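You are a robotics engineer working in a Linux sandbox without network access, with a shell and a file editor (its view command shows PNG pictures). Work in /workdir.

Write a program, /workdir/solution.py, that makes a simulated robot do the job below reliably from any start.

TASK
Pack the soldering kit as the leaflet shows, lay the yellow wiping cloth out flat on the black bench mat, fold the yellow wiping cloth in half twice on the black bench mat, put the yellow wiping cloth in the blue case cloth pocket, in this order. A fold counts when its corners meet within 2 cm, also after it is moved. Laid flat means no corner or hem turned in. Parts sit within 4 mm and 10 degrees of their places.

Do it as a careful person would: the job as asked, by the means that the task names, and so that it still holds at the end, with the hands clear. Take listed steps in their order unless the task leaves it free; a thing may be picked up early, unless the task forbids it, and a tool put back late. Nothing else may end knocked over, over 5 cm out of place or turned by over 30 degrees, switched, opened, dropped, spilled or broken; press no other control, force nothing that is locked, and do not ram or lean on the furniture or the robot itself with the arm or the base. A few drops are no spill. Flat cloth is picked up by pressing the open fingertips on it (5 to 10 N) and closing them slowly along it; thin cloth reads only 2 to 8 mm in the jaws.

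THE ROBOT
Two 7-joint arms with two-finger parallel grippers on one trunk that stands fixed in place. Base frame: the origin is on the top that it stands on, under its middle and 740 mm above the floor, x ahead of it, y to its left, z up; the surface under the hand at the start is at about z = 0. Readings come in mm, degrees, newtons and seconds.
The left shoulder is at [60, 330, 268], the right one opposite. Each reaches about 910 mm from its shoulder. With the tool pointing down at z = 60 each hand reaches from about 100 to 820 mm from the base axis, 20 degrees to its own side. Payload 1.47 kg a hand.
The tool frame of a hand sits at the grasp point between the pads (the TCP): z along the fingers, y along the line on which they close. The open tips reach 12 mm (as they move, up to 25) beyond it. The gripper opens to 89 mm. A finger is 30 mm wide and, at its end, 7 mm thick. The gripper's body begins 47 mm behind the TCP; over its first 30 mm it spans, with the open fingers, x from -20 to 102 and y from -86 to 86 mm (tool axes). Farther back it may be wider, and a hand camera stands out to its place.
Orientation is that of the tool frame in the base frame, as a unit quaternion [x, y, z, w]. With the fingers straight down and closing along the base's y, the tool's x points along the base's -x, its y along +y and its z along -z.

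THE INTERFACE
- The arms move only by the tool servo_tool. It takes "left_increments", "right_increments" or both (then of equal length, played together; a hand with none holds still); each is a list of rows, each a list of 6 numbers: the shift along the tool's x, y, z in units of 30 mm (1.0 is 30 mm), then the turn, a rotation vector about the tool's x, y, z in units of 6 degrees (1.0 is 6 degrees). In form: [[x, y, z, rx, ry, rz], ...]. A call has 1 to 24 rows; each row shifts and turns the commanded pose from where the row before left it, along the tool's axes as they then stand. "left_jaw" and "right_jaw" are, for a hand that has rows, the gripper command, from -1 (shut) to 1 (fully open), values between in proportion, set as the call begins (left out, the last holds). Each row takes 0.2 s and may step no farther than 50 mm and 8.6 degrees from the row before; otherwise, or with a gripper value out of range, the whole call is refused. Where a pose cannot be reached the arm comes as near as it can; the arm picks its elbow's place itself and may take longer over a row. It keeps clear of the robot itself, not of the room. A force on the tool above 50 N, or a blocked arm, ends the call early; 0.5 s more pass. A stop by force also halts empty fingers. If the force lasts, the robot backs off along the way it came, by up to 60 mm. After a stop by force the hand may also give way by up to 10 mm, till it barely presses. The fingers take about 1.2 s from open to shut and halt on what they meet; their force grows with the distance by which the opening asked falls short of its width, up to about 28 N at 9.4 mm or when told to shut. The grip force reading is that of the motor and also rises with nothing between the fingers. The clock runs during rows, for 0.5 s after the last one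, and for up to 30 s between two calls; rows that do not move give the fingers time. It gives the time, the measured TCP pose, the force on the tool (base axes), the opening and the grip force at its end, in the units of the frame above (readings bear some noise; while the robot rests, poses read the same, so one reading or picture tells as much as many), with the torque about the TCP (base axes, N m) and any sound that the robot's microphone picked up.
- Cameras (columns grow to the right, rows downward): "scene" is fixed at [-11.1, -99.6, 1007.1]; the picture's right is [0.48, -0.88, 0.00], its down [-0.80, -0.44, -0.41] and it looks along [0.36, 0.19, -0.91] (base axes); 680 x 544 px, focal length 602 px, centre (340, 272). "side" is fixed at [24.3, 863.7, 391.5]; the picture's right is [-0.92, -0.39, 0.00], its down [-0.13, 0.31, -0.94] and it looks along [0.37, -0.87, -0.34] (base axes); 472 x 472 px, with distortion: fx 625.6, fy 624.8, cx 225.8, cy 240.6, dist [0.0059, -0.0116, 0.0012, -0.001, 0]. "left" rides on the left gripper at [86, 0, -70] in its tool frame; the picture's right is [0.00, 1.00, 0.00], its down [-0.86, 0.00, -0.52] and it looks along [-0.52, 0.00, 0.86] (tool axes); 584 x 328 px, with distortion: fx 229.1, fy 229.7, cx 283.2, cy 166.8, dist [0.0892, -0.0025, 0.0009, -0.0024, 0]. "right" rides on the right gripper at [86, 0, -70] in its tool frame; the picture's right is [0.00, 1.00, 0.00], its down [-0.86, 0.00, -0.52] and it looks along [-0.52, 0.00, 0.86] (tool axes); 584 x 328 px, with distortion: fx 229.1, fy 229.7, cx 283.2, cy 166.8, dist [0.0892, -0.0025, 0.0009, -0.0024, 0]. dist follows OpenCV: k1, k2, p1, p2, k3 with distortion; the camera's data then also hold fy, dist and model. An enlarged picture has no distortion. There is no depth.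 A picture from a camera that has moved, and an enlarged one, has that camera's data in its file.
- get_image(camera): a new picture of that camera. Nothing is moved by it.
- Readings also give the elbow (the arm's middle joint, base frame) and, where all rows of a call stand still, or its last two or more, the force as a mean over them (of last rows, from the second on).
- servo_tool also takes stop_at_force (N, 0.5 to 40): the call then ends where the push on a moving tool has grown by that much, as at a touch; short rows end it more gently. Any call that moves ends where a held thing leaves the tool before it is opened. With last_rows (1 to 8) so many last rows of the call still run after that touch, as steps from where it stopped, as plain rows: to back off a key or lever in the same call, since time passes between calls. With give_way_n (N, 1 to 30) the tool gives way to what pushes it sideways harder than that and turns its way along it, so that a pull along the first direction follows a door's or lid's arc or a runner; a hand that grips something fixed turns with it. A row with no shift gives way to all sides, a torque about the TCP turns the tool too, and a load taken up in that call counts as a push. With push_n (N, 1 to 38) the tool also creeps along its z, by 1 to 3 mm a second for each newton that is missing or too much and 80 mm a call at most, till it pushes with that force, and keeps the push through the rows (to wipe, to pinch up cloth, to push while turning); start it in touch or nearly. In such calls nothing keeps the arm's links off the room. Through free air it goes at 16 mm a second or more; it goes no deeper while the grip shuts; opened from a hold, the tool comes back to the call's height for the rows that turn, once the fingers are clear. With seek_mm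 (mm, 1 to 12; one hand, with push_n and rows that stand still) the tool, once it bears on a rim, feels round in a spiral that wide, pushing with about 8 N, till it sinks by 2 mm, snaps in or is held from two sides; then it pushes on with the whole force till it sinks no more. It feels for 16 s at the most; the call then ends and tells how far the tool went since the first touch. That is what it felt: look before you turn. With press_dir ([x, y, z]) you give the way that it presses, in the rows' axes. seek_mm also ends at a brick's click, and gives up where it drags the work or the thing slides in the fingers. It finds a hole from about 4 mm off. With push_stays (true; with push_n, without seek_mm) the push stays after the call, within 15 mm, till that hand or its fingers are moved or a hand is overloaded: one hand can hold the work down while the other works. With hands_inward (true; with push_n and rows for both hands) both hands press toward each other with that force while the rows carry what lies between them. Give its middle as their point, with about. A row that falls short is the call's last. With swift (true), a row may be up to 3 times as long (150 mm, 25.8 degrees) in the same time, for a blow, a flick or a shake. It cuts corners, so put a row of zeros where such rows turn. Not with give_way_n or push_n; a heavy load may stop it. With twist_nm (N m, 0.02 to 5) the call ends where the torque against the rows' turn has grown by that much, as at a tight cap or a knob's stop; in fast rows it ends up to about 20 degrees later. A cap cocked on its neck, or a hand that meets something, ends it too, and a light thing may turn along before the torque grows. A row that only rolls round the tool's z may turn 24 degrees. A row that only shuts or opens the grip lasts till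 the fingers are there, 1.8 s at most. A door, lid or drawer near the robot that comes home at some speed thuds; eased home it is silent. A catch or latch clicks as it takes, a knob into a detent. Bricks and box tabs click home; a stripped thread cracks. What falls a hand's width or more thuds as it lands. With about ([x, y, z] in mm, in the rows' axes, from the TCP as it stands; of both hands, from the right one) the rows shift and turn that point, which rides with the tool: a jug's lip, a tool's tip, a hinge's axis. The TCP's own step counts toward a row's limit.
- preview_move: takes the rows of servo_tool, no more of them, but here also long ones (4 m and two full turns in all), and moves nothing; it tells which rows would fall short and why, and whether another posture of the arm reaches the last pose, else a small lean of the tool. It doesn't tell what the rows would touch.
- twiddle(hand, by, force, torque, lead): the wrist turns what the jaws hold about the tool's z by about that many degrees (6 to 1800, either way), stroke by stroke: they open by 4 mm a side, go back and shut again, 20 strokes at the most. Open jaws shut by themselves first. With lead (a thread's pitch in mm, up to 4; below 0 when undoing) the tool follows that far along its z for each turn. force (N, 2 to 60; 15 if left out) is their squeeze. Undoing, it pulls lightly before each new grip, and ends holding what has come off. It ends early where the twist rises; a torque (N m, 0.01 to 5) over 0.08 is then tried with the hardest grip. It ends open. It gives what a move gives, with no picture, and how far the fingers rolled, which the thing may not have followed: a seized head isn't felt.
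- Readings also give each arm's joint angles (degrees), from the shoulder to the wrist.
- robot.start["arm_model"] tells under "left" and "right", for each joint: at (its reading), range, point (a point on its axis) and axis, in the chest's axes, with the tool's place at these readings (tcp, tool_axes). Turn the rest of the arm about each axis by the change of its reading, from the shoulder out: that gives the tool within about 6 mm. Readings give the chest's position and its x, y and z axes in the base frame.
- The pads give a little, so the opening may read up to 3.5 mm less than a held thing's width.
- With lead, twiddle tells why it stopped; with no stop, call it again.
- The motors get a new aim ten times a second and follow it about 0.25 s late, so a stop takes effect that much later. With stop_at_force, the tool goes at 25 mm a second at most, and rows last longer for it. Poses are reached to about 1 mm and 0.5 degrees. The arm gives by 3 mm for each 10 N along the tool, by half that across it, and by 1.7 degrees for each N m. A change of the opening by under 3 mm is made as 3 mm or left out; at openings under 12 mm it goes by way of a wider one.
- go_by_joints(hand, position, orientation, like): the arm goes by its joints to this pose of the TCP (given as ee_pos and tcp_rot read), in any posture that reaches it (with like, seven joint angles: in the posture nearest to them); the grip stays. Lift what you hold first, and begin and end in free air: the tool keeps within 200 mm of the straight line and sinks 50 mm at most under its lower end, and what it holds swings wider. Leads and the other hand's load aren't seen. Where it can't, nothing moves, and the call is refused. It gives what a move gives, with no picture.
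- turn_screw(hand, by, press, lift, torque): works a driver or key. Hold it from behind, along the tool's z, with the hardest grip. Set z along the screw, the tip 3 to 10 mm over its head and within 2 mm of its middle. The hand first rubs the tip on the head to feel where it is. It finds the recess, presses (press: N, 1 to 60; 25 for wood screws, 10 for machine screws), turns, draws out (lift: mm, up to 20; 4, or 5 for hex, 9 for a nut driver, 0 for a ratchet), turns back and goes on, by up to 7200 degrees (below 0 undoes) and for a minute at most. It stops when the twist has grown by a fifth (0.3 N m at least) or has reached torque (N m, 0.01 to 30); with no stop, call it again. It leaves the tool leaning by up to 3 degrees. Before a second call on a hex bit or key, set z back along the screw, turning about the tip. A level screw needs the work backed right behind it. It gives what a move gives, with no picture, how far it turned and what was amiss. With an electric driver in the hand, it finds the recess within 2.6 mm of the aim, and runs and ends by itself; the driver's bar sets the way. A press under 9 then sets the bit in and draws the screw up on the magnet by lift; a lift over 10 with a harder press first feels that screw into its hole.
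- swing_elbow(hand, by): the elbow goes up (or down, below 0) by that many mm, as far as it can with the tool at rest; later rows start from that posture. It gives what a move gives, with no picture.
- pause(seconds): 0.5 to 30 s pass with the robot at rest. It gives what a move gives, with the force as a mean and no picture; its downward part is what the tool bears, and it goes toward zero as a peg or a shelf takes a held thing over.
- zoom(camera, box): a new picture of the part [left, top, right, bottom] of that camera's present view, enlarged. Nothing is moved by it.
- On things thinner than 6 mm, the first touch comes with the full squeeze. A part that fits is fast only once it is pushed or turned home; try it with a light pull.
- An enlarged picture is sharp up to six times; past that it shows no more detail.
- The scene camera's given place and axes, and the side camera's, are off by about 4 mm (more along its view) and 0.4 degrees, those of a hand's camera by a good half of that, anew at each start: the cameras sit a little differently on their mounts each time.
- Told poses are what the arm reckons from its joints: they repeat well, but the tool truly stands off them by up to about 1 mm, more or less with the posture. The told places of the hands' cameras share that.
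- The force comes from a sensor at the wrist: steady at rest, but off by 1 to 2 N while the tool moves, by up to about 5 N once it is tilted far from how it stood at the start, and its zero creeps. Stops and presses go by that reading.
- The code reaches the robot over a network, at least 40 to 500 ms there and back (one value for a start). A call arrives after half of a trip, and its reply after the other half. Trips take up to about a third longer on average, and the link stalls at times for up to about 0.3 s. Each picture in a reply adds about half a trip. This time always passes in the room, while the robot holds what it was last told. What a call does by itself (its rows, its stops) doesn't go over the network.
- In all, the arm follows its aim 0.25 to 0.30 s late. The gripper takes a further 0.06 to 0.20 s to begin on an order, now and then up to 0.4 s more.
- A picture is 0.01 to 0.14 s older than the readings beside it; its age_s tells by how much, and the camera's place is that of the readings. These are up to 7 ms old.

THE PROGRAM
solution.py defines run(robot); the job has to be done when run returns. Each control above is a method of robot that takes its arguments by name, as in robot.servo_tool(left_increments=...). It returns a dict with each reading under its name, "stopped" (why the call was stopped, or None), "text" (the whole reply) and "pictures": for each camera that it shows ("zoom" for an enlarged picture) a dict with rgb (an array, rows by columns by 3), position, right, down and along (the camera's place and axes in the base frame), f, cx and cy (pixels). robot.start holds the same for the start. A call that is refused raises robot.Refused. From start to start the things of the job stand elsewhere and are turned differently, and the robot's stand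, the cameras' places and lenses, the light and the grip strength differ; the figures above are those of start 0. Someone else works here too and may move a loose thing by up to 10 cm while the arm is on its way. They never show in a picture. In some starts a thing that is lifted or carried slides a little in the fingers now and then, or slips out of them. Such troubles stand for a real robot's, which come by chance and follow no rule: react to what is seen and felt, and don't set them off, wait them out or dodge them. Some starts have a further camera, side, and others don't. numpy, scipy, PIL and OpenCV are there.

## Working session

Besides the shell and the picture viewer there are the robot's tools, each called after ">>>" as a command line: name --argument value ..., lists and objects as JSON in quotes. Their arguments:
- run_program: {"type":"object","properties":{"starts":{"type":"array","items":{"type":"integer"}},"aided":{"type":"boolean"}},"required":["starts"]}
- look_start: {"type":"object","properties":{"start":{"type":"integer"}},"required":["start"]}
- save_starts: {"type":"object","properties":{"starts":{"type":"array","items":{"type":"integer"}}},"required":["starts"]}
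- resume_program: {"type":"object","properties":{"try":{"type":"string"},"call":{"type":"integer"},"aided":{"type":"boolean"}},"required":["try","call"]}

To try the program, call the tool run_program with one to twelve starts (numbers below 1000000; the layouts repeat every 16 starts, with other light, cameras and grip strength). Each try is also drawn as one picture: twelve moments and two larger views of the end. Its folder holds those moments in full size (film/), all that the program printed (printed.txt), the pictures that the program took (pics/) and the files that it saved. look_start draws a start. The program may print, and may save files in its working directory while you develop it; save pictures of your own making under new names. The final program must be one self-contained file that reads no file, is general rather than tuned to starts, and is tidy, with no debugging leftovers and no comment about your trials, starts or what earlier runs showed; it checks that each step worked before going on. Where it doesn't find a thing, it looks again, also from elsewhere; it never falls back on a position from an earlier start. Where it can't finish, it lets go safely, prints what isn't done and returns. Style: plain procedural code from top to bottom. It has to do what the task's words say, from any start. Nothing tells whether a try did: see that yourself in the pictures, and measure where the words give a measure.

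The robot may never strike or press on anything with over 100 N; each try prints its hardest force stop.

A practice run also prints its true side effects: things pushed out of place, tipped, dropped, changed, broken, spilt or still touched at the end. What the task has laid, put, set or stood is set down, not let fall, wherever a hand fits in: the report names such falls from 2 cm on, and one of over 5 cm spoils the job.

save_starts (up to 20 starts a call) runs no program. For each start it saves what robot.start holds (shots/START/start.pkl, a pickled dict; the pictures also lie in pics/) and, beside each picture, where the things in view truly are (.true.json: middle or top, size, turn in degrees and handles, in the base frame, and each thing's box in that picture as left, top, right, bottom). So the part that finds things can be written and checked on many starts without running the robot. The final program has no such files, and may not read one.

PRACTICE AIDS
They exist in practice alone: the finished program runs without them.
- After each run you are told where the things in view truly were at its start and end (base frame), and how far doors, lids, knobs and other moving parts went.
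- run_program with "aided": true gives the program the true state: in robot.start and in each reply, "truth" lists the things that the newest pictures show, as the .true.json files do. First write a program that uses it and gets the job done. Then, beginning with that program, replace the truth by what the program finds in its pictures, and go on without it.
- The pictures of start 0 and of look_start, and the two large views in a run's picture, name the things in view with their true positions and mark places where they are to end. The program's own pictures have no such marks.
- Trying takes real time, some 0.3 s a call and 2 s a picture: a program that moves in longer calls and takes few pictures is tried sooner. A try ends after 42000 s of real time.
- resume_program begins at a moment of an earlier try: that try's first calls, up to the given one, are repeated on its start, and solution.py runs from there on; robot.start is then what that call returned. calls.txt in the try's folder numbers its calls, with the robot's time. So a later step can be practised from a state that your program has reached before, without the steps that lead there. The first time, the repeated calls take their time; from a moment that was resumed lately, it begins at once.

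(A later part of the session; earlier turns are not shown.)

```bash
cd /workdir; cat src/g_cloth.py
```

```text
# ---------------------------------------------------------------- seeing the cloth

# Places on the cloth are (x, y) in the mat's frame.
CLOTH_DEPTH, CLOTH_WIDTH = 275, 335
PRESSED_LAYER = .75
FINGERS_PUSH = 8
NEAR_LEFT, NEAR_RIGHT, FAR_RIGHT, FAR_LEFT = range(4)
CORNER_SIGNS = np.array([[-1, 1], [-1, -1], [1, -1], [1, 1]])
POCKET_X = (HIGH_FOAM_X[1], CASE_HALF[0] - CASE_WALL)


def off_mat(job, places, height):
    """Places in the mat's frame, as points of the base frame."""
    places = np.asarray(places, float)
    return apply(job['mat'], np.concatenate([places, np.full(places.shape[:-1] + (1,), height)], -1))


def cloth_rim(job, view):
    """The rim of the largest patch that has the hue of the yellow on the mat and in the case, or None."""
    near, right = -MAT_HALF[0] - 60, -2 * MAT_HALF[1]
    x, y = np.mgrid[near:-near, right:MAT_HALF[1] + 2 * CASE_HALF[1] + 60]
    pixels = project(view, off_mat(job, np.dstack([x, y]), 4))
    yellow = (sample(mask(view, 'yellow'), pixels) > .5) & in_view(view, pixels)
    hue, likely = sample(cv2.cvtColor(view['rgb'], cv2.COLOR_RGB2HSV)[..., 0], pixels), yellow & (y > -MAT_HALF[1])
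    if likely.sum() < 3000:
        return None
    plan = (yellow & (np.abs(hue - np.median(hue[likely])) < 5.5)).astype(np.uint8)
    for operation in (cv2.MORPH_CLOSE, cv2.MORPH_OPEN):
        plan = cv2.morphologyEx(plan, operation, np.ones((5, 5)))
    rim = max(cv2.findContours(plan, cv2.RETR_EXTERNAL, cv2.CHAIN_APPROX_NONE)[0], key=cv2.contourArea, default=None)
    return None if rim is None or cv2.contourArea(rim) < 10000 else rim[:, 0, ::-1] + [near, right * 1.0]


def look_at_cloth(job):
    """The cloth's rim as seen from above, with the hands out of the way."""
    park(job)
    rim = cloth_rim(job, take(job, 'scene'))
    if rim is not None:
        rim = cloth_rim(job, take(job, 'scene', off_mat(job, np.r_[rim - 25, rim + 25], 5)))
    for view in lookouts(job) if rim is None else ():
        rim = cloth_rim(job, view)
        if rim is not None:
            break
    if rim is None:
        raise Unfinished('the cloth was not found')
    log('cloth', corners_of(rim).astype(int).tolist(), '%.3f' % share_of(rim), truth_cloth(job))
    return rim


def corners_of(rim):
    return rim[(rim @ CORNER_SIGNS.T).argmax(0)]


def side_length(rim, first, second):
    corners = corners_of(rim)
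    return np.linalg.norm(corners[first] - corners[second])


def share_of(rim):
    """The area within the rim, as a share of the whole cloth's."""
    return cv2.contourArea(rim.astype(np.float32)) / (CLOTH_DEPTH * CLOTH_WIDTH)


def hem_at(rim, first, second, inset):
    """The place on the side between two corners that lies inset from the first, and the way into the cloth there."""
    start, end = (rim @ CORNER_SIGNS.T).argmax(0)[[first, second]]
    ring, end = np.roll(rim, -start, 0), (end - start) % len(rim)
    side = ring[:end + 1] if end < len(rim) / 2 else np.r_[ring[:1], ring[:end - 1:-1]]
    near = side[np.argsort(np.abs(np.linalg.norm(side - side[0], axis=1) - inset))[:28]]
    place = near.mean(0)
    inward = np.linalg.svd(near - place)[2][1]
    return place, inward * np.sign(inward @ (rim.mean(0) - place))


def middle_of(rim, first, second, along):
    """The place along a folded side that begins at the first corner, and the way into the cloth square to that side."""
    corners = corners_of(rim)
    place = hem_at(rim, first, second, along)[0]
    inward = unit(corners[second] - corners[first]) @ [[0, 1], [-1, 0]]
    return place, inward * np.sign(inward @ (rim.mean(0) - place))


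def are_corners_out(rim):
    """Whether the rim has four square corners; one that is turned in shows as blunt."""
    tips = (rim @ CORNER_SIGNS.T).argmax(0)
    before, after = (unit(rim[(tips + steps) % len(rim)] - rim[tips]) for steps in (-25, 25))
    log('  corners', np.degrees(np.arccos((before * after).sum(1))))
    return ((before * after).sum(1) > math.cos(math.radians(118))).all()


def is_on_mat(rim):
    return (np.abs(rim) < np.add(MAT_HALF, 3)).all()


# ---------------------------------------------------------------- handling the cloth

INWARD = {'left': 90, 'right': -90}
HANDS_APART = 245


def tips_at(job, hand, place, height, yaw, width=0, slant=(0, 0)):
    """The stance with the fingertips' middle over a place and their lowest point at a height.

    The wrist leans by the slant along x and y, and also away from its own shoulder if it is close to that.
    """
    place = off_mat(job, place, height)
    x, y = stretch(hand, place)
    ahead = math.degrees(math.asin(np.clip((math.sqrt(max(0, 245 ** 2 - y * y)) - x) / WRIST, 0, .7)))
    lean = Rotation.from_rotvec([-slant[1], slant[0] + ahead, 0], degrees=True).as_matrix()
    rotation = job['mat'][:3, :3] @ lean @ turn('z', yaw) @ DOWN
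    place[2] += FINGER_HALF * abs(rotation[2, 0]) + (width / 2 + 7) * abs(rotation[2, 1])
    return stance_of(frame(place - rotation[:, 2] * tip_reach(width), rotation), hand)


def yaw_along(way, near):
    """The yaw, near a given one, at which the fingers close along a way."""
    return (math.degrees(math.atan2(-way[0], way[1])) - near + 90) % 180 - 90 + near


def sweep(job, legs, **options):
    """Takes the hands through legs, each a number of rows and their stances. Returns whether they got through."""
    paths = {hand: [stance(job, hand)] for hand in legs[0][1]}
    for rows, goals in legs:
        spans = [np.abs(goals[hand] - path[-1]) for hand, path in paths.items()]
        rows = max(rows, *(math.ceil(max(np.linalg.norm(span[:3]) / 45, span[3:].sum() / 7.5)) for span in spans))
        for hand, path in paths.items():
            path += list(np.linspace(path[-1], goals[hand], rows + 1)[1:])
    through = not follow(job, {hand: path[1:] for hand, path in paths.items()}, **options) and arrived(job, legs[-1][1])
    if not through:
        log('  OFF', job['reading']['stopped'], {hand: stance(job, hand) - goal for hand, goal in legs[-1][1].items()})
    return through


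def is_clear_of_case(job, goal, width):
    return gap(pose_of(goal), hand_boxes(width), apply(job['case'], case_surface())) > 6.5


def come_over(job, goals, width):
    """Brings the hands from above to these stances. Returns whether they got there."""
    if not all(is_clear_of_case(job, goal + 8 * UP, width) for goal in goals.values()):
        log('  TOO NEAR the case')
        return False
    set_jaws(job, goals, width)
    for lift, speed in ((150, 220), (25, 220), (0, 100)):
        lifted = {hand: raised(hand, goal, lift) for hand, goal in goals.items()}
        if move(job, lifted, speed) or not arrived(job, lifted):
            log('  OFF', lift, job['reading']['stopped'], {hand: stance(job, hand) - goal for hand, goal in lifted.items()})
            return False
    return True


def release(job, goals, width):
    """Opens the fingers on the way to these stances and lifts them off the cloth."""
    sweep(job, [(3, goals), (1, goals)], **jaws(goals, width))
    lift_off(job, goals)


def lay_hem(job, hand, place, way, yaw, floor, width, stroke):
    """Lowers a pinched hem at a place, opens with the rear finger staying there and strokes the hem out along a way."""
    def at(ahead, height, opened=width):
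        return {hand: tips_at(job, hand, place + ahead * way, floor + height, yaw, opened)}
    ahead = width / 2 - 2
    stroke = next((each for each in range(stroke, 0, -2) if is_clear_of_case(job, at(ahead + each, 14)[hand], width)), 0)
    log('  stroke', stroke)
    sweep(job, [(3, at(0, 15, 0))])
    sweep(job, [(3, at(ahead, 12)), (1, at(ahead, 12))], **jaws([hand], width))
    if stroke:
        sweep(job, [(6, at(ahead + stroke, 14))])
    lift_off(job, [hand])


def let_cloth_go(job, hands):
    """Breaks off a step: lowers what the hands still hold onto the mat and opens them."""
    if any(1.2 < opening(job, hand) < 15 and stance(job, hand)[2] > 70 for hand in hands):
        move(job, {hand: stance(job, hand) + (60 - stance(job, hand)[2]) * UP for hand in hands}, stop_at_force=6)
    set_jaws(job, hands, 55)
    lift_off(job, hands)


def better_hand(job, place):
    return min(HANDS, key=lambda hand: abs(np.linalg.norm(stretch(hand, off_mat(job, place, 0))) - 450))


def drag(job, place, way, height=8):
    """Presses on the cloth with the shut fingers of the better placed hand and draws it along."""
    hand = better_hand(job, place)
    yaw = 0 if place[0] > 0 else 180 * SIDE[hand]
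    if come_over(job, {hand: tips_at(job, hand, place, height, yaw)}, 0):
        hold_still(job, [hand], 4, push_n=5)
        step = np.r_[job['mat'][:3, :2] @ way, 0, 0, 0] / 10
        stopped = follow(job, {hand: stance(job, hand) + np.outer(range(1, 11), step)}, push_n=5)
        log('  drag', hand, way, stopped)
    lift_off(job, [hand])


def empty_hands(job, hands):
    """Tightens slack pinches. Returns the hands that hold no cloth."""
    slack = [hand for hand in hands if job['reading'][hand + '_grasp_force'] < 12]
    if slack:
        set_jaws(job, slack, max(opening(job, hand) for hand in slack) + 4)
        set_jaws(job, slack, 0)
    log('  shut', len(slack), [(opening(job, hand), job['reading'][hand + '_grasp_force']) for hand in hands])
    return [hand for hand in hands if opening(job, hand) < 1.2]


def lift_pinch(job, hands):
    """Lifts the pinches a little. Returns whether each hand holds cloth."""
    move(job, {hand: stance(job, hand) + 14 * UP for hand in hands}, 60)
    log('  pinched', 0, [(opening(job, hand), job['reading'][hand + '_grasp_force']) for hand in hands])
    return all(opening(job, hand) > 1.2 for hand in hands)


def finger_loads(job, hand, free, inward):
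    """How hard the inner and the outer finger press down, against a reading taken in free air."""
    rotation, width = tool(job, hand)[:3, :3], opening(job, hand)
    force, torque = (np.subtract(job['reading'][hand + key], free[hand + key]) @ rotation for key in ('_force', '_ft_torque'))
    excess = -(1000 * torque[0] + tip_reach(width) * force[1]) / (width / 2 + 3.5) * np.sign(rotation[:2, 1] @ inward)
    return (excess - force[2]) / 2, (-excess - force[2]) / 2


def gather(job, spots, yaws, wide, layers, push):
    """Each hand presses its open fingers on the cloth and shuts them along it. Returns the hands that hold nothing.

    A spot is the place between the fingers and the way to the inner one. At a hem, that finger stands higher by
    some layers and stays where it is. The fingers close in steps. After each, the hand's height and lean are set
    so that both go on pressing alike, unless the mat's edge lies between them.
    """
    heights, rises, level = {}, {}, {}
    for hand, (place, inward) in spots.items():
        inner, outer = (np.abs(place + np.outer([wide / 2, -wide / 2 - 2], inward)) < MAT_HALF).all(1)
        heights[hand], level[hand] = MAT_TOP * inner - 2 + (not layers), inner == outer
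        rises[hand] = (PRESSED_LAYER * layers + .4) * (level[hand] and layers > 0)

    def stances(width, lift=0):
        shift = (wide - max(width, 6)) / 2 * (layers > 0 or V['pinned'])
        return {hand: tips_at(job, hand, place + shift * inward, heights[hand] + lift, yaw_along(inward, yaws[hand]),
                              width, -math.degrees(math.atan(rises[hand] / (max(width, 8) + 7))) * inward)
                for hand, (place, inward) in spots.items()}
    aims = stances(wide, 6 + layers)
    if not come_over(job, aims, wide):
        return list(spots)
    free, notes = job['reading'], []
    for width in (wide, wide, *np.linspace(wide, 12, round(wide / 8)), 0):
        goals, count = stances(width), 2 if width in (wide, 0) else 1
        rows = {hand + '_increments': rows_through(np.linspace(aims[hand], goals[hand], count + 1)) for hand in spots}
        job['reading'], aims = job['robot'].servo_tool(**rows, **jaws(spots, width)), goals
        if 'left the tool' not in (job['reading']['stopped'] or 'left the tool'):
            log('  STOP in pinch', notes, job['reading']['stopped'][:70])
            return list(spots)
        for hand, (_, inward) in spots.items():
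            inner, outer = finger_loads(job, hand, free, inward)
            notes.append('%.0f:%.0f/%.0f%s' % (opening(job, hand), inner, outer, '!' * bool(job['reading']['stopped'])))
            if layers == 0 and len(notes) > 4: log('    face', hand, notes[-1], stance(job, hand)[:2] - job['mat'][:2, 3], truth_cloth(job, hand))
            heights[hand] += .25 * np.clip(inner + outer - push, -8, 8)
            rises[hand] += .1 * np.clip(inner - outer, -8, 8) * (width > 20 and level[hand])
    log('  loads', ' '.join(notes), np.array(list(rises.values())))
    return empty_hands(job, spots)


def pinch_hems(job, hems, yaws, layers, reach):
    """Each hand pins the cloth a reach from a hem with one finger and gathers it with the other. Returns whether all hold it."""
    wide = reach + 5.5 + .5 * layers
    spots = {hand: (place + (reach - wide / 2) * inward, inward) for hand, (place, inward) in hems.items()}
    return not gather(job, spots, yaws, wide, layers, FINGERS_PUSH) and lift_pinch(job, hems)


def pinch_face(job, places, way, width):
    """With both fingers on the cloth, each hand gathers a crease along a way. Returns whether all hold it."""
    hands = list(places)
    for push in (V['push'], 14, 18):
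        hands = gather(job, {hand: (places[hand], way) for hand in hands}, INWARD, width, 0, push)
        if not hands:
            return lift_pinch(job, places)
        move(job, {hand: stance(job, hand) + 30 * UP for hand in hands}, 100)
    return False


def pair_at(job, half, x, y, height, width=0):
    """Both hands' stances, half a span to either side of a place."""
    return {hand: tips_at(job, hand, (x, y + SIDE[hand] * half), height, INWARD[hand], width) for hand in HANDS}


# ---------------------------------------------------------------- laying out, folding and stowing the cloth

def spread_far_hem(job, rim):
    """Draws the far left corner out till the far hem has its whole length."""
    for along, inset in ((21, 4), (18, 0), (21, -3), (30, 1), (16, 9)):
        lack = CLOTH_WIDTH - side_length(rim, FAR_LEFT, FAR_RIGHT)
        if lack < 12:
            break
        place, inward = hem_at(rim, FAR_LEFT, NEAR_LEFT, along)
        drag(job, place + inset * inward, (-8, min(lack, 130) + 15))
        rim = look_at_cloth(job)
    if side_length(rim, FAR_LEFT, FAR_RIGHT) < 290:
        raise Unfinished('the cloth could not be spread')
    return rim


def hang_and_lay(job, rim, reach):
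    """Lifts the cloth by its far hem till it hangs, and lays it down from its near hem on."""
    inset = np.clip((side_length(rim, FAR_LEFT, FAR_RIGHT) - HANDS_APART) / 2, 18, 46)
    hems = {'left': hem_at(rim, FAR_LEFT, FAR_RIGHT, inset), 'right': hem_at(rim, FAR_RIGHT, FAR_LEFT, inset)}
    left, right = (hems[hand][0] for hand in HANDS)
    at = functools.partial(pair_at, job, np.linalg.norm(left - right) / 2 - 1)
    start, y = (left[1] + right[1]) / 2, -3
    hang, end, width = CLOTH_DEPTH + 8 - reach, 150 - reach, 39 + reach / 2
    if (pinch_hems(job, hems, INWARD, 1, reach)
            and sweep(job, [(4, at(end - 47, start, 110)), (7, at(-12, start, hang + 35)), (6, at(-42, y, hang + 35)),
                            (5, at(-144, y, hang + 25)), (2, at(-144, y, hang + 20))])
            and sweep(job, [(2, at(-134, y, hang - 3)), (12, at(end - 55, y, 50)), (5, at(end, y, 20))])):
        release(job, at(end + 8 + (reach - 35) * 2 / 3, y, 20, width), width)
    else:
        let_cloth_go(job, HANDS)


def smooth_out(job, rim):
    """Draws corners outward till no side of the cloth falls short. Returns the new rim."""
    sides = ((NEAR_RIGHT, NEAR_LEFT, CLOTH_WIDTH - 6), (FAR_LEFT, FAR_RIGHT, CLOTH_WIDTH - 6),
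             (NEAR_LEFT, FAR_LEFT, CLOTH_DEPTH - 4), (NEAR_RIGHT, FAR_RIGHT, CLOTH_DEPTH - 4))
    tries = dict.fromkeys(sides, 0)
    for _ in range(4):
        lacks = {side: side[2] - side_length(rim, *side[:2]) for side in sides if tries[side] < 2}
        side = max(lacks, key=lacks.get)
        if not 6 < lacks[side] < 70:
            break
        corners, (corner, opposite, _), inset = corners_of(rim), side, (10, 4)[tries[side]]
        way = unit(corners[corner] - corners[opposite])
        inside = -CORNER_SIGNS[corner] * (np.array([22, inset]) if abs(way[1]) > .7 else [inset + 8, 12])
        if (np.abs(corners[corner] + lacks[side] * way) > np.add(MAT_HALF, 2)).any():
            break
        drag(job, corners[corner] + inside, (lacks[side] + 16) * way)
        rim = look_at_cloth(job)
        tries[side] += 1 + (np.linalg.norm(corners_of(rim)[opposite] - corners[opposite]) > 10)
    return rim


def is_flat(rim):
    sides = np.array([side_length(rim, corner, (corner + 1) % 4) for corner in range(4)])
    whole = share_of(rim) > .95 and (sides > np.tile([CLOTH_WIDTH - 18, CLOTH_DEPTH - 18], 2)).all()
    return are_corners_out(rim) and whole and is_on_mat(rim)


def lay_flat(job):
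    """Returns the rim of the cloth that lies flat on the mat."""
    rim = look_at_cloth(job)
    for reach in (V['reach1'], 33):
        hang_and_lay(job, spread_far_hem(job, rim), reach)
        rim = look_at_cloth(job)
        if share_of(rim) > .85:
            rim = smooth_out(job, rim)
        if is_flat(rim):
            return rim
    raise Unfinished('the cloth does not lie flat')


def hang_and_double(job, rim, width):
    """Lifts the cloth by its midline till both halves hang, and lays it down from its hems on."""
    places = {'left': hem_at(rim, NEAR_LEFT, FAR_LEFT, CLOTH_DEPTH / 2 - V['mid'])[0] - (0, 21),
              'right': hem_at(rim, NEAR_RIGHT, FAR_RIGHT, CLOTH_DEPTH / 2 - V['mid'])[0] + (0, 25)}
    across = places['left'] - places['right']
    at = functools.partial(pair_at, job, np.linalg.norm(across) / 2 - 1)
    hang = (CLOTH_DEPTH - width) / 2
    if (pinch_face(job, places, unit(across) @ [[0, -1], [1, 0]], width)
            and sweep(job, [(8, at(-30, 0, hang + 25)), (4, at(-92, 0, hang + 25)), (2, at(-92, 0, hang + 20))])
            and not log('  hang', truth_cloth(job, 'scene'))
            and sweep(job, [(2, at(-79, 0, hang - 3)), (5, at(-22, 3, 65)), (4, at(38, 3, 62)),
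                            (2, at(hang - 42, -3, 35)), (4, at(hang - 10, -9, 12))])):
        release(job, at(hang + 5, -9, 11, width + 3), width + 3)
    else:
        let_cloth_go(job, HANDS)


def length_of(rim, along):
    """How long the doubled cloth is, at some distance from its near side."""
    return np.linalg.norm(hem_at(rim, NEAR_RIGHT, FAR_RIGHT, along)[0] - hem_at(rim, NEAR_LEFT, FAR_LEFT, along)[0])


def turn_over(job, rim, grip, first_rim):
    """Takes the doubled cloth by its right end, carries that in an arc onto the left end and strokes it down.

    What the cloth has lost in length since it was first seen lies gathered at that end already.
    """
    along, reach = grip
    start, inward = middle_of(rim, NEAR_RIGHT, FAR_RIGHT, along)
    gathered = np.clip(length_of(first_rim, along) - length_of(rim, along), 0, 30)
    log('  length', gathered, reach)
    corners = corners_of(rim)
    way = unit(corners[FAR_LEFT] - corners[FAR_RIGHT])
    first = start + (reach - 3) * inward
    last = corners[NEAR_LEFT] + (along + V['dx']) * way[::-1] * [1, -1] - (reach + gathered + V['short']) * way
    yaws = yaw_along(inward, 0), yaw_along(way, 0)

    def at(share):
        place = first + (1 - math.cos(math.pi * share)) / 2 * (last - first)
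        height = 17 + 90 * abs(math.sin(math.pi * share)) ** 1.3
        return {'right': tips_at(job, 'right', place, height, np.interp(share, (0, 1), yaws))}
    if not pinch_hems(job, {'right': (start, inward)}, {'right': 0}, 2, reach):
        let_cloth_go(job, ['right'])
    elif log('  up', truth_cloth(job, 'right')) or not 2.7 < opening(job, 'right') < V['jam']:
        lay_hem(job, 'right', first - 4 * inward, -inward, yaws[0], MAT_TOP, reach + 6, 0)
    elif sweep(job, [(1, at(step / 20)) for step in range(1, 21)]) and not log('  held', last, truth_cloth(job, 'right')):
        lay_hem(job, 'right', last, way, yaws[1], MAT_TOP, min(42, reach + 4), 20)
    else:
        let_cloth_go(job, ['right'])


def fold(job, rim, act, grips):
    """Has the cloth folded in half, with one of these grips. Returns its new rim."""
    before = share_of(rim)
    for grip in grips:
        act(job, rim, grip)
        rim = look_at_cloth(job)
        if share_of(rim) < .8 * before:
            break
    sides = [side_length(rim, corner, (corner + 1) % 4) for corner in range(4)]
    log('FOLDED', np.array(sides))
    if share_of(rim) > .65 * before:
        raise Unfinished('the cloth is not folded')
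    return rim


def pocket_frame(job):
    """The middle of the case's pocket, in the mat's frame."""
    return np.linalg.inv(job['mat']) @ job['case'] @ frame((np.mean(POCKET_X), 0, 0))


def draw_into_pocket(job, rim, grip):
    """Takes the folded cloth by its four hems and draws it over the case's wall into the pocket."""
    along, reach = grip
    place, inward = middle_of(rim, NEAR_LEFT, FAR_LEFT, along)
    first, pocket = place + (reach - 3) * inward, pocket_frame(job)

    def at(x, y, height):
        return {'left': tips_at(job, 'left', apply(pocket, (x, y, 0))[:2], height, 180 + heading(pocket))}
    x, y, _ = apply(np.linalg.inv(pocket), np.r_[first, 0])
    lane, end, aside, high = along - 70, 70 - reach, 68 - along, V['H']
    if not pinch_hems(job, {'left': (place, inward)}, {'left': 180}, 4, reach):
        let_cloth_go(job, ['left'])
    elif not 2.9 < opening(job, 'left') < V['jam4']:
        lay_hem(job, 'left', first - 4 * inward, -inward, yaw_along(inward, 180), MAT_TOP, reach + 6, 0)
    elif (sweep(job, [(3, at(x, y, 55))]) and not log('  lifted', truth_cloth(job, 'left'))
          and sweep(job, [(7, at(lane + 6 + aside, -160, high)), (4, at(lane + 6 + 1.5 * aside, -100, high)),
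                          (7, at(lane + .3 * aside, end - 32, high)), (6, at(lane, end, 26))]) and not log('  in', truth_cloth(job, 'left'))):
        lay_hem(job, 'left', apply(pocket, (lane, end, 0))[:2], pocket[:2, 1], 180 + heading(pocket), CASE_FLOOR, reach + 6, V['S4'])
    else:
        let_cloth_go(job, ['left'])


def stow(job, rim):
    for grip in ((V['along4'], V['reach4']), (60, 52)):
        draw_into_pocket(job, rim, grip)
        rim = look_at_cloth(job)
        local = apply(np.linalg.inv(pocket_frame(job)), np.c_[rim, np.zeros(len(rim))])
        if (np.abs(local[:, :2]) < [np.ptp(POCKET_X) / 2 + 8, CASE_HALF[1] + 12]).all():
            log('STOWED')
            return
        if not is_on_mat(rim):
            break
    raise Unfinished('the cloth is not in the pocket')


def fold_and_stow(job):
    survey_mat(job)
    rim = fold(job, lay_flat(job), hang_and_double, (41, 45, 38))
    grips = (V['along2'], V['reach2']), (V['along2'], 38), (V['along2'] - 8, 52)
    stow(job, fold(job, rim, functools.partial(turn_over, first_rim=rim), grips))
```

```bash
cd /workdir; cat src/d_motion.py; cat src/y_run.py src/z_dev.py; cat /tmp/e.py; cat cl5.sh; cat build.sh
```

```text
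# ---------------------------------------------------------------- moving the hands

HANDS = ('left', 'right')
SIDE = {'left': 1, 'right': -1}
DOWN = np.diag([-1.0, 1, -1])
FULL_OPENING = 89
FINGER_HALF = 15
WRIST = 267
REACH = 730
REST_JOINTS = [33, -42, -52, 112, -32, 96, -163]
UP = np.array([0, 0, 1.0, 0, 0, 0])


class Unfinished(Exception):
    """A step can't be done; the text tells what is left."""


def other(hand):
    return 'right' if hand == 'left' else 'left'


def pose_of(stance):
    x, y, z, yaw, tilt, roll = stance
    return frame((x, y, z), turn('ZXY', (yaw, roll, tilt)) @ DOWN)


def stance_of(pose, hand):
    """The stance for a tool pose, with the yaw within the range of that hand's wrist."""
    (_, xy, _), (_, yy, _), (zx, zy, zz) = pose[:3, :3] @ DOWN
    yaw, tilt, roll = np.degrees(np.arctan2([-xy, -zx, zy], [yy, zz, math.hypot(zx, zz)]))
    yaw = SIDE[hand] * ((SIDE[hand] * yaw + 70) % 360 - 70)
    return np.r_[pose[:3, 3], yaw, tilt, roll]


def tool(job, hand):
    reading = job['reading']
    return frame(reading[hand + '_ee_pos'], Rotation.from_quat(reading[hand + '_tcp_rot']).as_matrix())


def stance(job, hand):
    return stance_of(tool(job, hand), hand)


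def opening(job, hand):
    return job['reading'][hand + '_opening']


def tip_reach(width):
    """How far the fingertips reach beyond the TCP at an opening."""
    return math.sqrt(55 ** 2 - (width / 2 - 9) ** 2) - 30


def rows_through(stances):
    poses = [pose_of(each) for each in stances]
    steps = [np.linalg.inv(a) @ b for a, b in zip(poses, poses[1:])]
    return [[*map(float, step[:3, 3] / 30), *map(float, Rotation.from_matrix(step[:3, :3]).as_rotvec(degrees=True) / 6)]
            for step in steps]


def follow(job, paths, **options):
    """Plays each hand's stances, one a row. Returns why it was stopped, or None."""
    rows = {hand: rows_through([stance(job, hand), *path]) for hand, path in paths.items()}
    for first in range(0, max(map(len, rows.values())), 24):
        calls = {hand + '_increments': each[first:first + 24] for hand, each in rows.items()}
        job['reading'] = job['robot'].servo_tool(**calls, **options)
        if job['reading']['stopped']:
            return job['reading']['stopped']
    return None


def move(job, goals, speed=150, **options):
    """Takes each hand straight to its stance, easing in and out."""
    starts = {hand: stance(job, hand) for hand in goals}
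    spans = [np.abs(goals[hand] - starts[hand]) for hand in goals]
    count = math.ceil(max(max(np.linalg.norm(span[:3]) / (speed * .2), span[3:].sum() / 6.5) for span in spans) + .01)
    if 'stop_at_force' in options or count < 3:
        shares = np.arange(1, count + 1) / count
    else:
        pace = np.r_[.3, .7, np.ones(count - 2), .7, .3]
        shares = np.cumsum(pace) / pace.sum()
    return follow(job, {hand: starts[hand] + np.outer(shares, goals[hand] - starts[hand]) for hand in goals}, **options)


def jaws(hands, width):
    """The options of a call that send these hands' fingers to an opening."""
    return {hand + '_jaw': float(np.clip(2 * width / FULL_OPENING - 1, -1, 1)) for hand in hands}


def hold_still(job, hands, rows, **options):
    job['reading'] = job['robot'].servo_tool(**{hand + '_increments': [[0.0] * 6] * rows for hand in hands}, **options)


def set_jaws(job, hands, width):
    hold_still(job, hands, 1, **jaws(hands, width))


def raised(hand, each, lift):
    """A stance lifted, and drawn toward the shoulder if the arm would be too short for it."""
    way = stretch(hand, each)
    return each + np.r_[-unit(way) * max(0, np.linalg.norm(way) - REACH + .45 * lift), lift, 0, 0, 0]


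def lift_off(job, hands):
    move(job, {hand: raised(hand, stance(job, hand), 140) for hand in hands}, 180)


def hindrance(job, hand, stances):
    """None if the arm can follow these stances from where it is, else 'end' or 'way'."""
    path = [stance(job, hand)]
    for goal in stances:
        count = math.ceil(np.abs(goal - path[-1])[3:].sum() / 70 + .01)
        path += list(np.linspace(path[-1], goal, count + 1)[1:])
    try:
        text = job['robot'].preview_move(**{hand + '_increments': rows_through(path)[:24]})['text']
    except job['robot'].Refused:
        return 'way'
    if 'fall short' not in text:
        return None
    log('   cannot', hand, [list(map(int, each)) for each in stances[-2:]], text[:200])
    return 'end' if 'no clear posture' in text else 'way'


def first_in_reach(job, hand, ways, before=(), after=()):
    """The first of these ways that the arm can follow, or None."""
    for way in ways:
        reason = hindrance(job, hand, [*before, *way, *after])
        if reason != 'way':
            return None if reason else way
    return None


# ---------------------------------------------------------------- keeping clear

def hand_boxes(width):
    """The gripper, its camera and the wrist as (low, high) corners in the tool frame."""
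    half, tip = width / 2, tip_reach(width)
    fingers = [[(-FINGER_HALF, half, tip - 25), (FINGER_HALF, half + 9, tip)],
               [(-FINGER_HALF, half, tip - 48), (FINGER_HALF, half + 15, tip - 25)],
               [(-FINGER_HALF, half, -85), (FINGER_HALF, half + 41, tip - 48)]]
    mirrored = [[(low[0], -high[1], low[2]), (high[0], -low[1], high[2])] for low, high in fingers]
    body = [[(-20, -55, -80), (20, 55, -47)], [(-38, -58, -150), (38, 58, -80)], [(-55, -55, -300), (55, 55, -150)],
            [(68, -18, -100), (102, 18, -50)], [(30, -10, -135), (80, 10, -80)]]
    return np.array(fingers + mirrored + body, float)


def box_corners(boxes):
    return np.array([lattice(*box.T) for box in boxes])


def surface(name):
    """Points all over a part, in its own frame."""
    x, y, z = PARTS[name]['size']
    heights = np.linspace(0, z, int(z // 10) + 2)
    if is_round(name):
        return np.vstack([lathe(*[(h, x / 2) for h in heights])[::2], lathe((z, x / 5))[::8]])
    return lattice(np.linspace(-x / 2, x / 2, 5), np.linspace(-y / 2, y / 2, 10), heights)


def case_surface():
    points = lattice(np.linspace(-CASE_HALF[0], CASE_HALF[0], 37), np.linspace(-CASE_HALF[1], CASE_HALF[1], 23), [0])
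    points[:, 2] = case_height(points)
    return points


def case_height(points):
    """The height of the case's foam, walls or pocket floor at places in its own frame."""
    x, y = points[..., 0], points[..., 1]
    pocket = (x > HIGH_FOAM_X[1] + 4) & (x < CASE_HALF[0] - CASE_WALL) & (np.abs(y) < CASE_HALF[1] - CASE_WALL)
    return np.select([pocket, x > HIGH_FOAM_X[0] - 4], [CASE_FLOOR, CASE_RIM], LOW_FOAM + CASE_RIM - HIGH_FOAM)


def leaflet_surface():
    """The space of the leaflet, which leans back from the mat's far edge, in the mat's frame."""
    points = lattice([0], np.arange(-230, 221, 15), np.arange(0, 271, 15))
    points[:, 0] = MAT_HALF[0] + 5 + .48 * points[:, 2]
    return points


def obstacles(job, but=None):
    clouds = [job['cloth']]
    if job['case'] is not None:
        clouds += [apply(job['case'], case_surface()), apply(job['mat'], leaflet_surface())]
    return np.vstack(clouds + [apply(pose, surface(name)) for name, pose in job['parts'].items() if name != but])


def gap(pose, boxes, points):
    """The least distance of boxes that ride with the tool from the points and the bench."""
    local = (points - pose[:3, 3]) @ pose[:3, :3]
    local = local[(np.abs(local - [0, 0, -100]) < [150, 130, 240]).all(1)]
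    outside = np.maximum(np.maximum(boxes[:, :1] - local, local - boxes[:, 1:]), 0)
    middles, halves = boxes.mean(1), np.ptp(boxes, axis=1) / 2
    lowest = (apply(pose, middles)[:, 2] - halves @ np.abs(pose[2, :3])).min() - MAT_TOP
    return min(np.linalg.norm(outside, axis=2).min(initial=50), lowest)


def route(start, goal, boxes, points, via=None):
    """The lowest clear way up, across and down from one stance to another."""
    for height in np.arange(max(start[2], goal[2]), 400, 12):
        corners = [np.r_[each[:2], height, each[3:]] for each in (start, goal)]
        if via is not None:
            corners.insert(1, np.r_[via, height, (start[3:] + goal[3:]) / 2])
        legs = [np.linspace(a, b, int(np.abs(b - a).sum() / 25) + 2) for a, b in zip(corners, corners[1:])]
        if all(gap(pose_of(each), boxes, points) > 12 for each in np.vstack(legs)):
            break
    return corners + [goal]


def stretch(hand, place):
    """The way from a hand's shoulder to a place, seen from above."""
    return np.asarray(place)[:2] - [60, 330 * SIDE[hand]]


def wrist_way(hand, each):
    return stretch(hand, apply(pose_of(each), [0, 0, -WRIST]))


def round_shoulder(hand, start, goal):
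    """A via that keeps the wrist off its own shoulder, or None if the straight way does."""
    shares = np.linspace(0, 1, 11)[:, None]
    ways = np.array([wrist_way(hand, each) for each in start + shares * (goal - start)])
    radii = np.linalg.norm(ways, axis=1)
    if radii.min() > min(215, radii[0] - 8, radii[-1] - 8):
        return None
    return (start[:2] + goal[:2]) / 2 + unit(ways[5]) * max(250 - radii[5], 20)


def routes(hand, start, goal, boxes, points, vias=()):
    """Routes in order of preference: low and short ones first, then ones that bend away from the arm's foot."""
    def cost(way):
        return way[0][2] + .2 * np.linalg.norm(np.diff(np.array(way)[:, :2], axis=0), axis=1).sum()
    ways = [route(start, goal, boxes, points, via) for via in (round_shoulder(hand, start, goal), *vias)]
    ways = [way for way in ways if way is ways[0] or all(round_shoulder(hand, *leg) is None for leg in zip(way, way[1:]))]
    yield from sorted(ways, key=cost)[:2]
    middle = (start[:2] + goal[:2]) / 2
    for shift in ((70, -30), (130, -90)):
        yield route(start, goal, boxes, points, middle + np.array(shift) * [1, SIDE[hand]])


def arrived(job, goals):
    return all(np.abs(stance(job, hand) - goal).max() < 5 for hand, goal in goals.items())


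def settle(job, goals):
    """Makes up for what the arms gave way by, if nothing pushes on them now. Returns whether the hands are there."""
    free = all(np.linalg.norm(job['reading'][hand + '_force']) < 5 for hand in goals)
    if free and not arrived(job, goals) and all(np.abs(stance(job, hand) - goal).max() < 16 for hand, goal in goals.items()):
        move(job, goals)
    return arrived(job, goals)


def go_along(job, hand, stances, speed=200):
    """Returns whether the hand got to each of the stances in turn."""
    for goal in stances:
        if np.abs(goal - stance(job, hand)).max() > 2:
            if move(job, {hand: goal}, speed) or not settle(job, {hand: goal}):
                log('  OFF', job['reading']['stopped'], stance(job, hand), goal)
                return False
    return True


def travel(job, hand, goal):
    """Takes an empty hand to a stance by a clear route. Returns whether it got there."""
    goal = np.array(goal, float)
    ways = routes(hand, stance(job, hand), goal, hand_boxes(opening(job, hand)), obstacles(job))
    return go_along(job, hand, next(ways))


def parking(hand):
    return np.array([330, 590 * SIDE[hand], 370, 30 * SIDE[hand], 0, 0], float)


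def park(job, hands=HANDS):
    """Raises the hands and takes them out to the sides, clear of the work and of the cameras."""
    for hand in hands:
        here = stance(job, hand)
        if here[2] < 250:
            travel(job, hand, np.r_[np.clip(here[0], 300, 400), SIDE[hand] * max(SIDE[hand] * here[1], -230), 260, here[3], 0, 0])
    goals = {hand: parking(hand) for hand in hands if np.abs(stance(job, hand) - parking(hand)).max() > 10}
    if goals:
        move(job, goals, 220)
    for hand in hands:
        if np.abs(np.subtract(job['reading'][hand + '_joint angles'], REST_JOINTS)).max() > 15:
            rest = pose_of(parking(hand))
            log('  rewinding', hand, job['reading'][hand + '_joint angles'])
            try:
                job['reading'] = job['robot'].go_by_joints(
                    hand=hand, position=rest[:3, 3].tolist(), like=REST_JOINTS,
                    orientation=Rotation.from_matrix(rest[:3, :3]).as_quat().tolist())
            except job['robot'].Refused as refusal:
                log('  refused', refusal)
                continue


# ---------------------------------------------------------------- the job

def begin(robot):
    """What the program knows, as it stands at the start."""
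    job = dict(robot=robot, reading=robot.start, gains={}, mounts={}, cameras={}, parts={}, packed=[], dropped=set(),
               cloth=np.empty((0, 3)), case=None, mat=None)
    for camera in ('scene', *HANDS):
        picture = robot.start['pictures'][camera]
        job['gains'][camera], job['mounts'][camera] = white_gains(picture['rgb']), np.eye(4)
        whole = job['cameras'][camera] = prepare(picture, job['gains'][camera], np.eye(4))
        if camera in HANDS:
            whole['pose'] = np.linalg.inv(tool(job, camera)) @ whole['pose']
    return job


def run(robot):
    job = begin(robot)
    try:
        pack_kit(job)
        park(job)
        pickle.dump({k: v for k, v in job.items() if k != 'robot'}, open('job.pkl', 'wb')); log('PACKED')
        fold_and_stow(job)
        log('DONE')
    except (Unfinished, robot.Refused) as problem:
        print('Not done:', problem); log('NOT DONE', problem)
        let_go(job, HANDS)
    park(job)


import pickle, traceback, time, os
np.set_printoptions(precision=1, suppress=True, linewidth=200)
_T0 = time.time()
_STATE = {}
def log(*a):
    with open('log.txt', 'a') as f:
        print('[%4d %5.1f #%d]' % (time.time() - _T0, _STATE.get('time', 0), _STATE.get('n', 0)), *[round(x, 2) if isinstance(x, float) else x for x in a], file=f)
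def start_number():
    return int(os.getcwd().split('start')[-1].split('_')[0].split('/')[0])
class Spy:
    def __init__(self, robot):
        self.robot, self.start, self.Refused = robot, robot.start, robot.Refused
    def __getattr__(self, name):
        def call(**k):
            t = time.time()
            _STATE['n'] = _STATE.get('n', 0) + 1
            r = getattr(self.robot, name)(**k)
            _STATE['last'] = r
            _STATE['time'] = r.get('time', _STATE.get('time', 0))
            with open('spy.txt', 'a') as f:
                print('#%d %s real %.1f sim %.1f' % (_STATE['n'], name, time.time() - t, _STATE['time']), {a: (len(b) if 'incr' in a else b) for a, b in k.items()},
                      r['text'].replace('\n', ' | ') if name not in ('get_image', 'zoom') else '', file=f)
            if r.get('truth'):
                with open('truth.txt', 'a') as f:
                    print(_STATE['n'], repr([(t['name'], t.get('centre', t.get('top')), t.get('yaw'), t.get('tilt'), t.get('own_corners')) for t in r['truth']]), file=f)
            return r
        return call
_run = run
V = dict(along2=82, short=6, dx=4, pinned=0, push=10, mid=0, reach1=35, reach2=40, jam=7, reach4=42, along4=58, insets=(60, 18), H=62, ease=0, jam4=14, S4=10)
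def run(robot):
    k = start_number() // 16
    V.update(VARIANTS[k % len(VARIANTS)]); log('V', V)
    try: _run(Spy(robot))
    except Exception: log(traceback.format_exc())
VARIANTS = [{}]
def truth_cloth(job, camera=None):
    r = job['robot'].get_image(camera=camera) if camera else _STATE.get('last', {})
    for t in r.get('truth') or []:
        if t['name'] == 'yellow wiping cloth':
            c = np.array(t['own_corners']) - [*job['mat'][:2, 3], 0]
            return 'T %s %s' % (c.round().astype(int).tolist(), t.get('lies_open'))
    return ''
VARIANTS = [dict(pinned=a, push=b, mid=c, along4=d) for a, b, c, d in [
    (0, 10, 0, 56), (1, 10, 0, 64), (0, 14, 0, 56), (0, 10, 4, 64), (0, 10, -4, 56), (0, 7, 0, 64)]]
#!/bin/sh
# compact cloth log from fold 1 on: cl5.sh RUN starts
r=$1; shift
for s in "$@"; do python3 - $r $s <<'P'
import sys,re,numpy as np
L=open('/workdir/runs/%s_start%s/log.txt'%tuple(sys.argv[1:3])).read().split('\n')
v=eval(L[0].split(' V ')[1]); F=[k for k,l in enumerate(L) if 'FOLDED' in l]
out=[]
for l in L[F[0]-1:] if F else []:
    t=l.split('] ',1)[-1].strip()
    if t.startswith('cloth'):
        c=np.array(eval(t.split(' T ')[1].rsplit(' ',1)[0])) if ' T ' in t else None
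        out.append('\n   '+('' if c is None else ' '.join('%s(%d %d %d)'%(n,*p) for n,p in zip('ABCD',c))))
    elif t.startswith('length'): out.append('g%.0f r%.0f'%tuple(map(float,t.split()[-2:])))
    elif t.startswith('pinched'): out.append('o'+re.search(r'\(([\d.]+)',t).group(1))
    elif t.startswith('shut') and '(0.' in t: out.append('empty')
    elif t.startswith('behind'): out.append('b%.1f'%np.mean([float(x) for x in re.search(r'\[([^\]]*)\]',t).group(1).split()]))
    elif t.startswith('held'): out.append('last'+re.search(r'\[[^\]]*\]',t).group(0))
    elif t.startswith('stroke'): out.append('s'+t.split()[1])
    elif t.startswith('STOP'): out.append('stop:'+('left' if 'held thing' in t else 'FORCE'))
    elif t.startswith(('OFF','TOO','NOT','Trace')): out.append(t[:50])
    elif t.startswith(('FOLDED','STOWED')): out.append(t.split()[0])
print(sys.argv[2],{k:v[k] for k in __import__('os').environ.get('K','reach2').split(',')},' '.join(out))
P
done
#!/bin/sh
# build.sh [extra file]: development build (with logging); the final one leaves out z_dev
cd /workdir; cat src/[a-z]_*.py $1 > solution.py; python3 -c "import solution"
```

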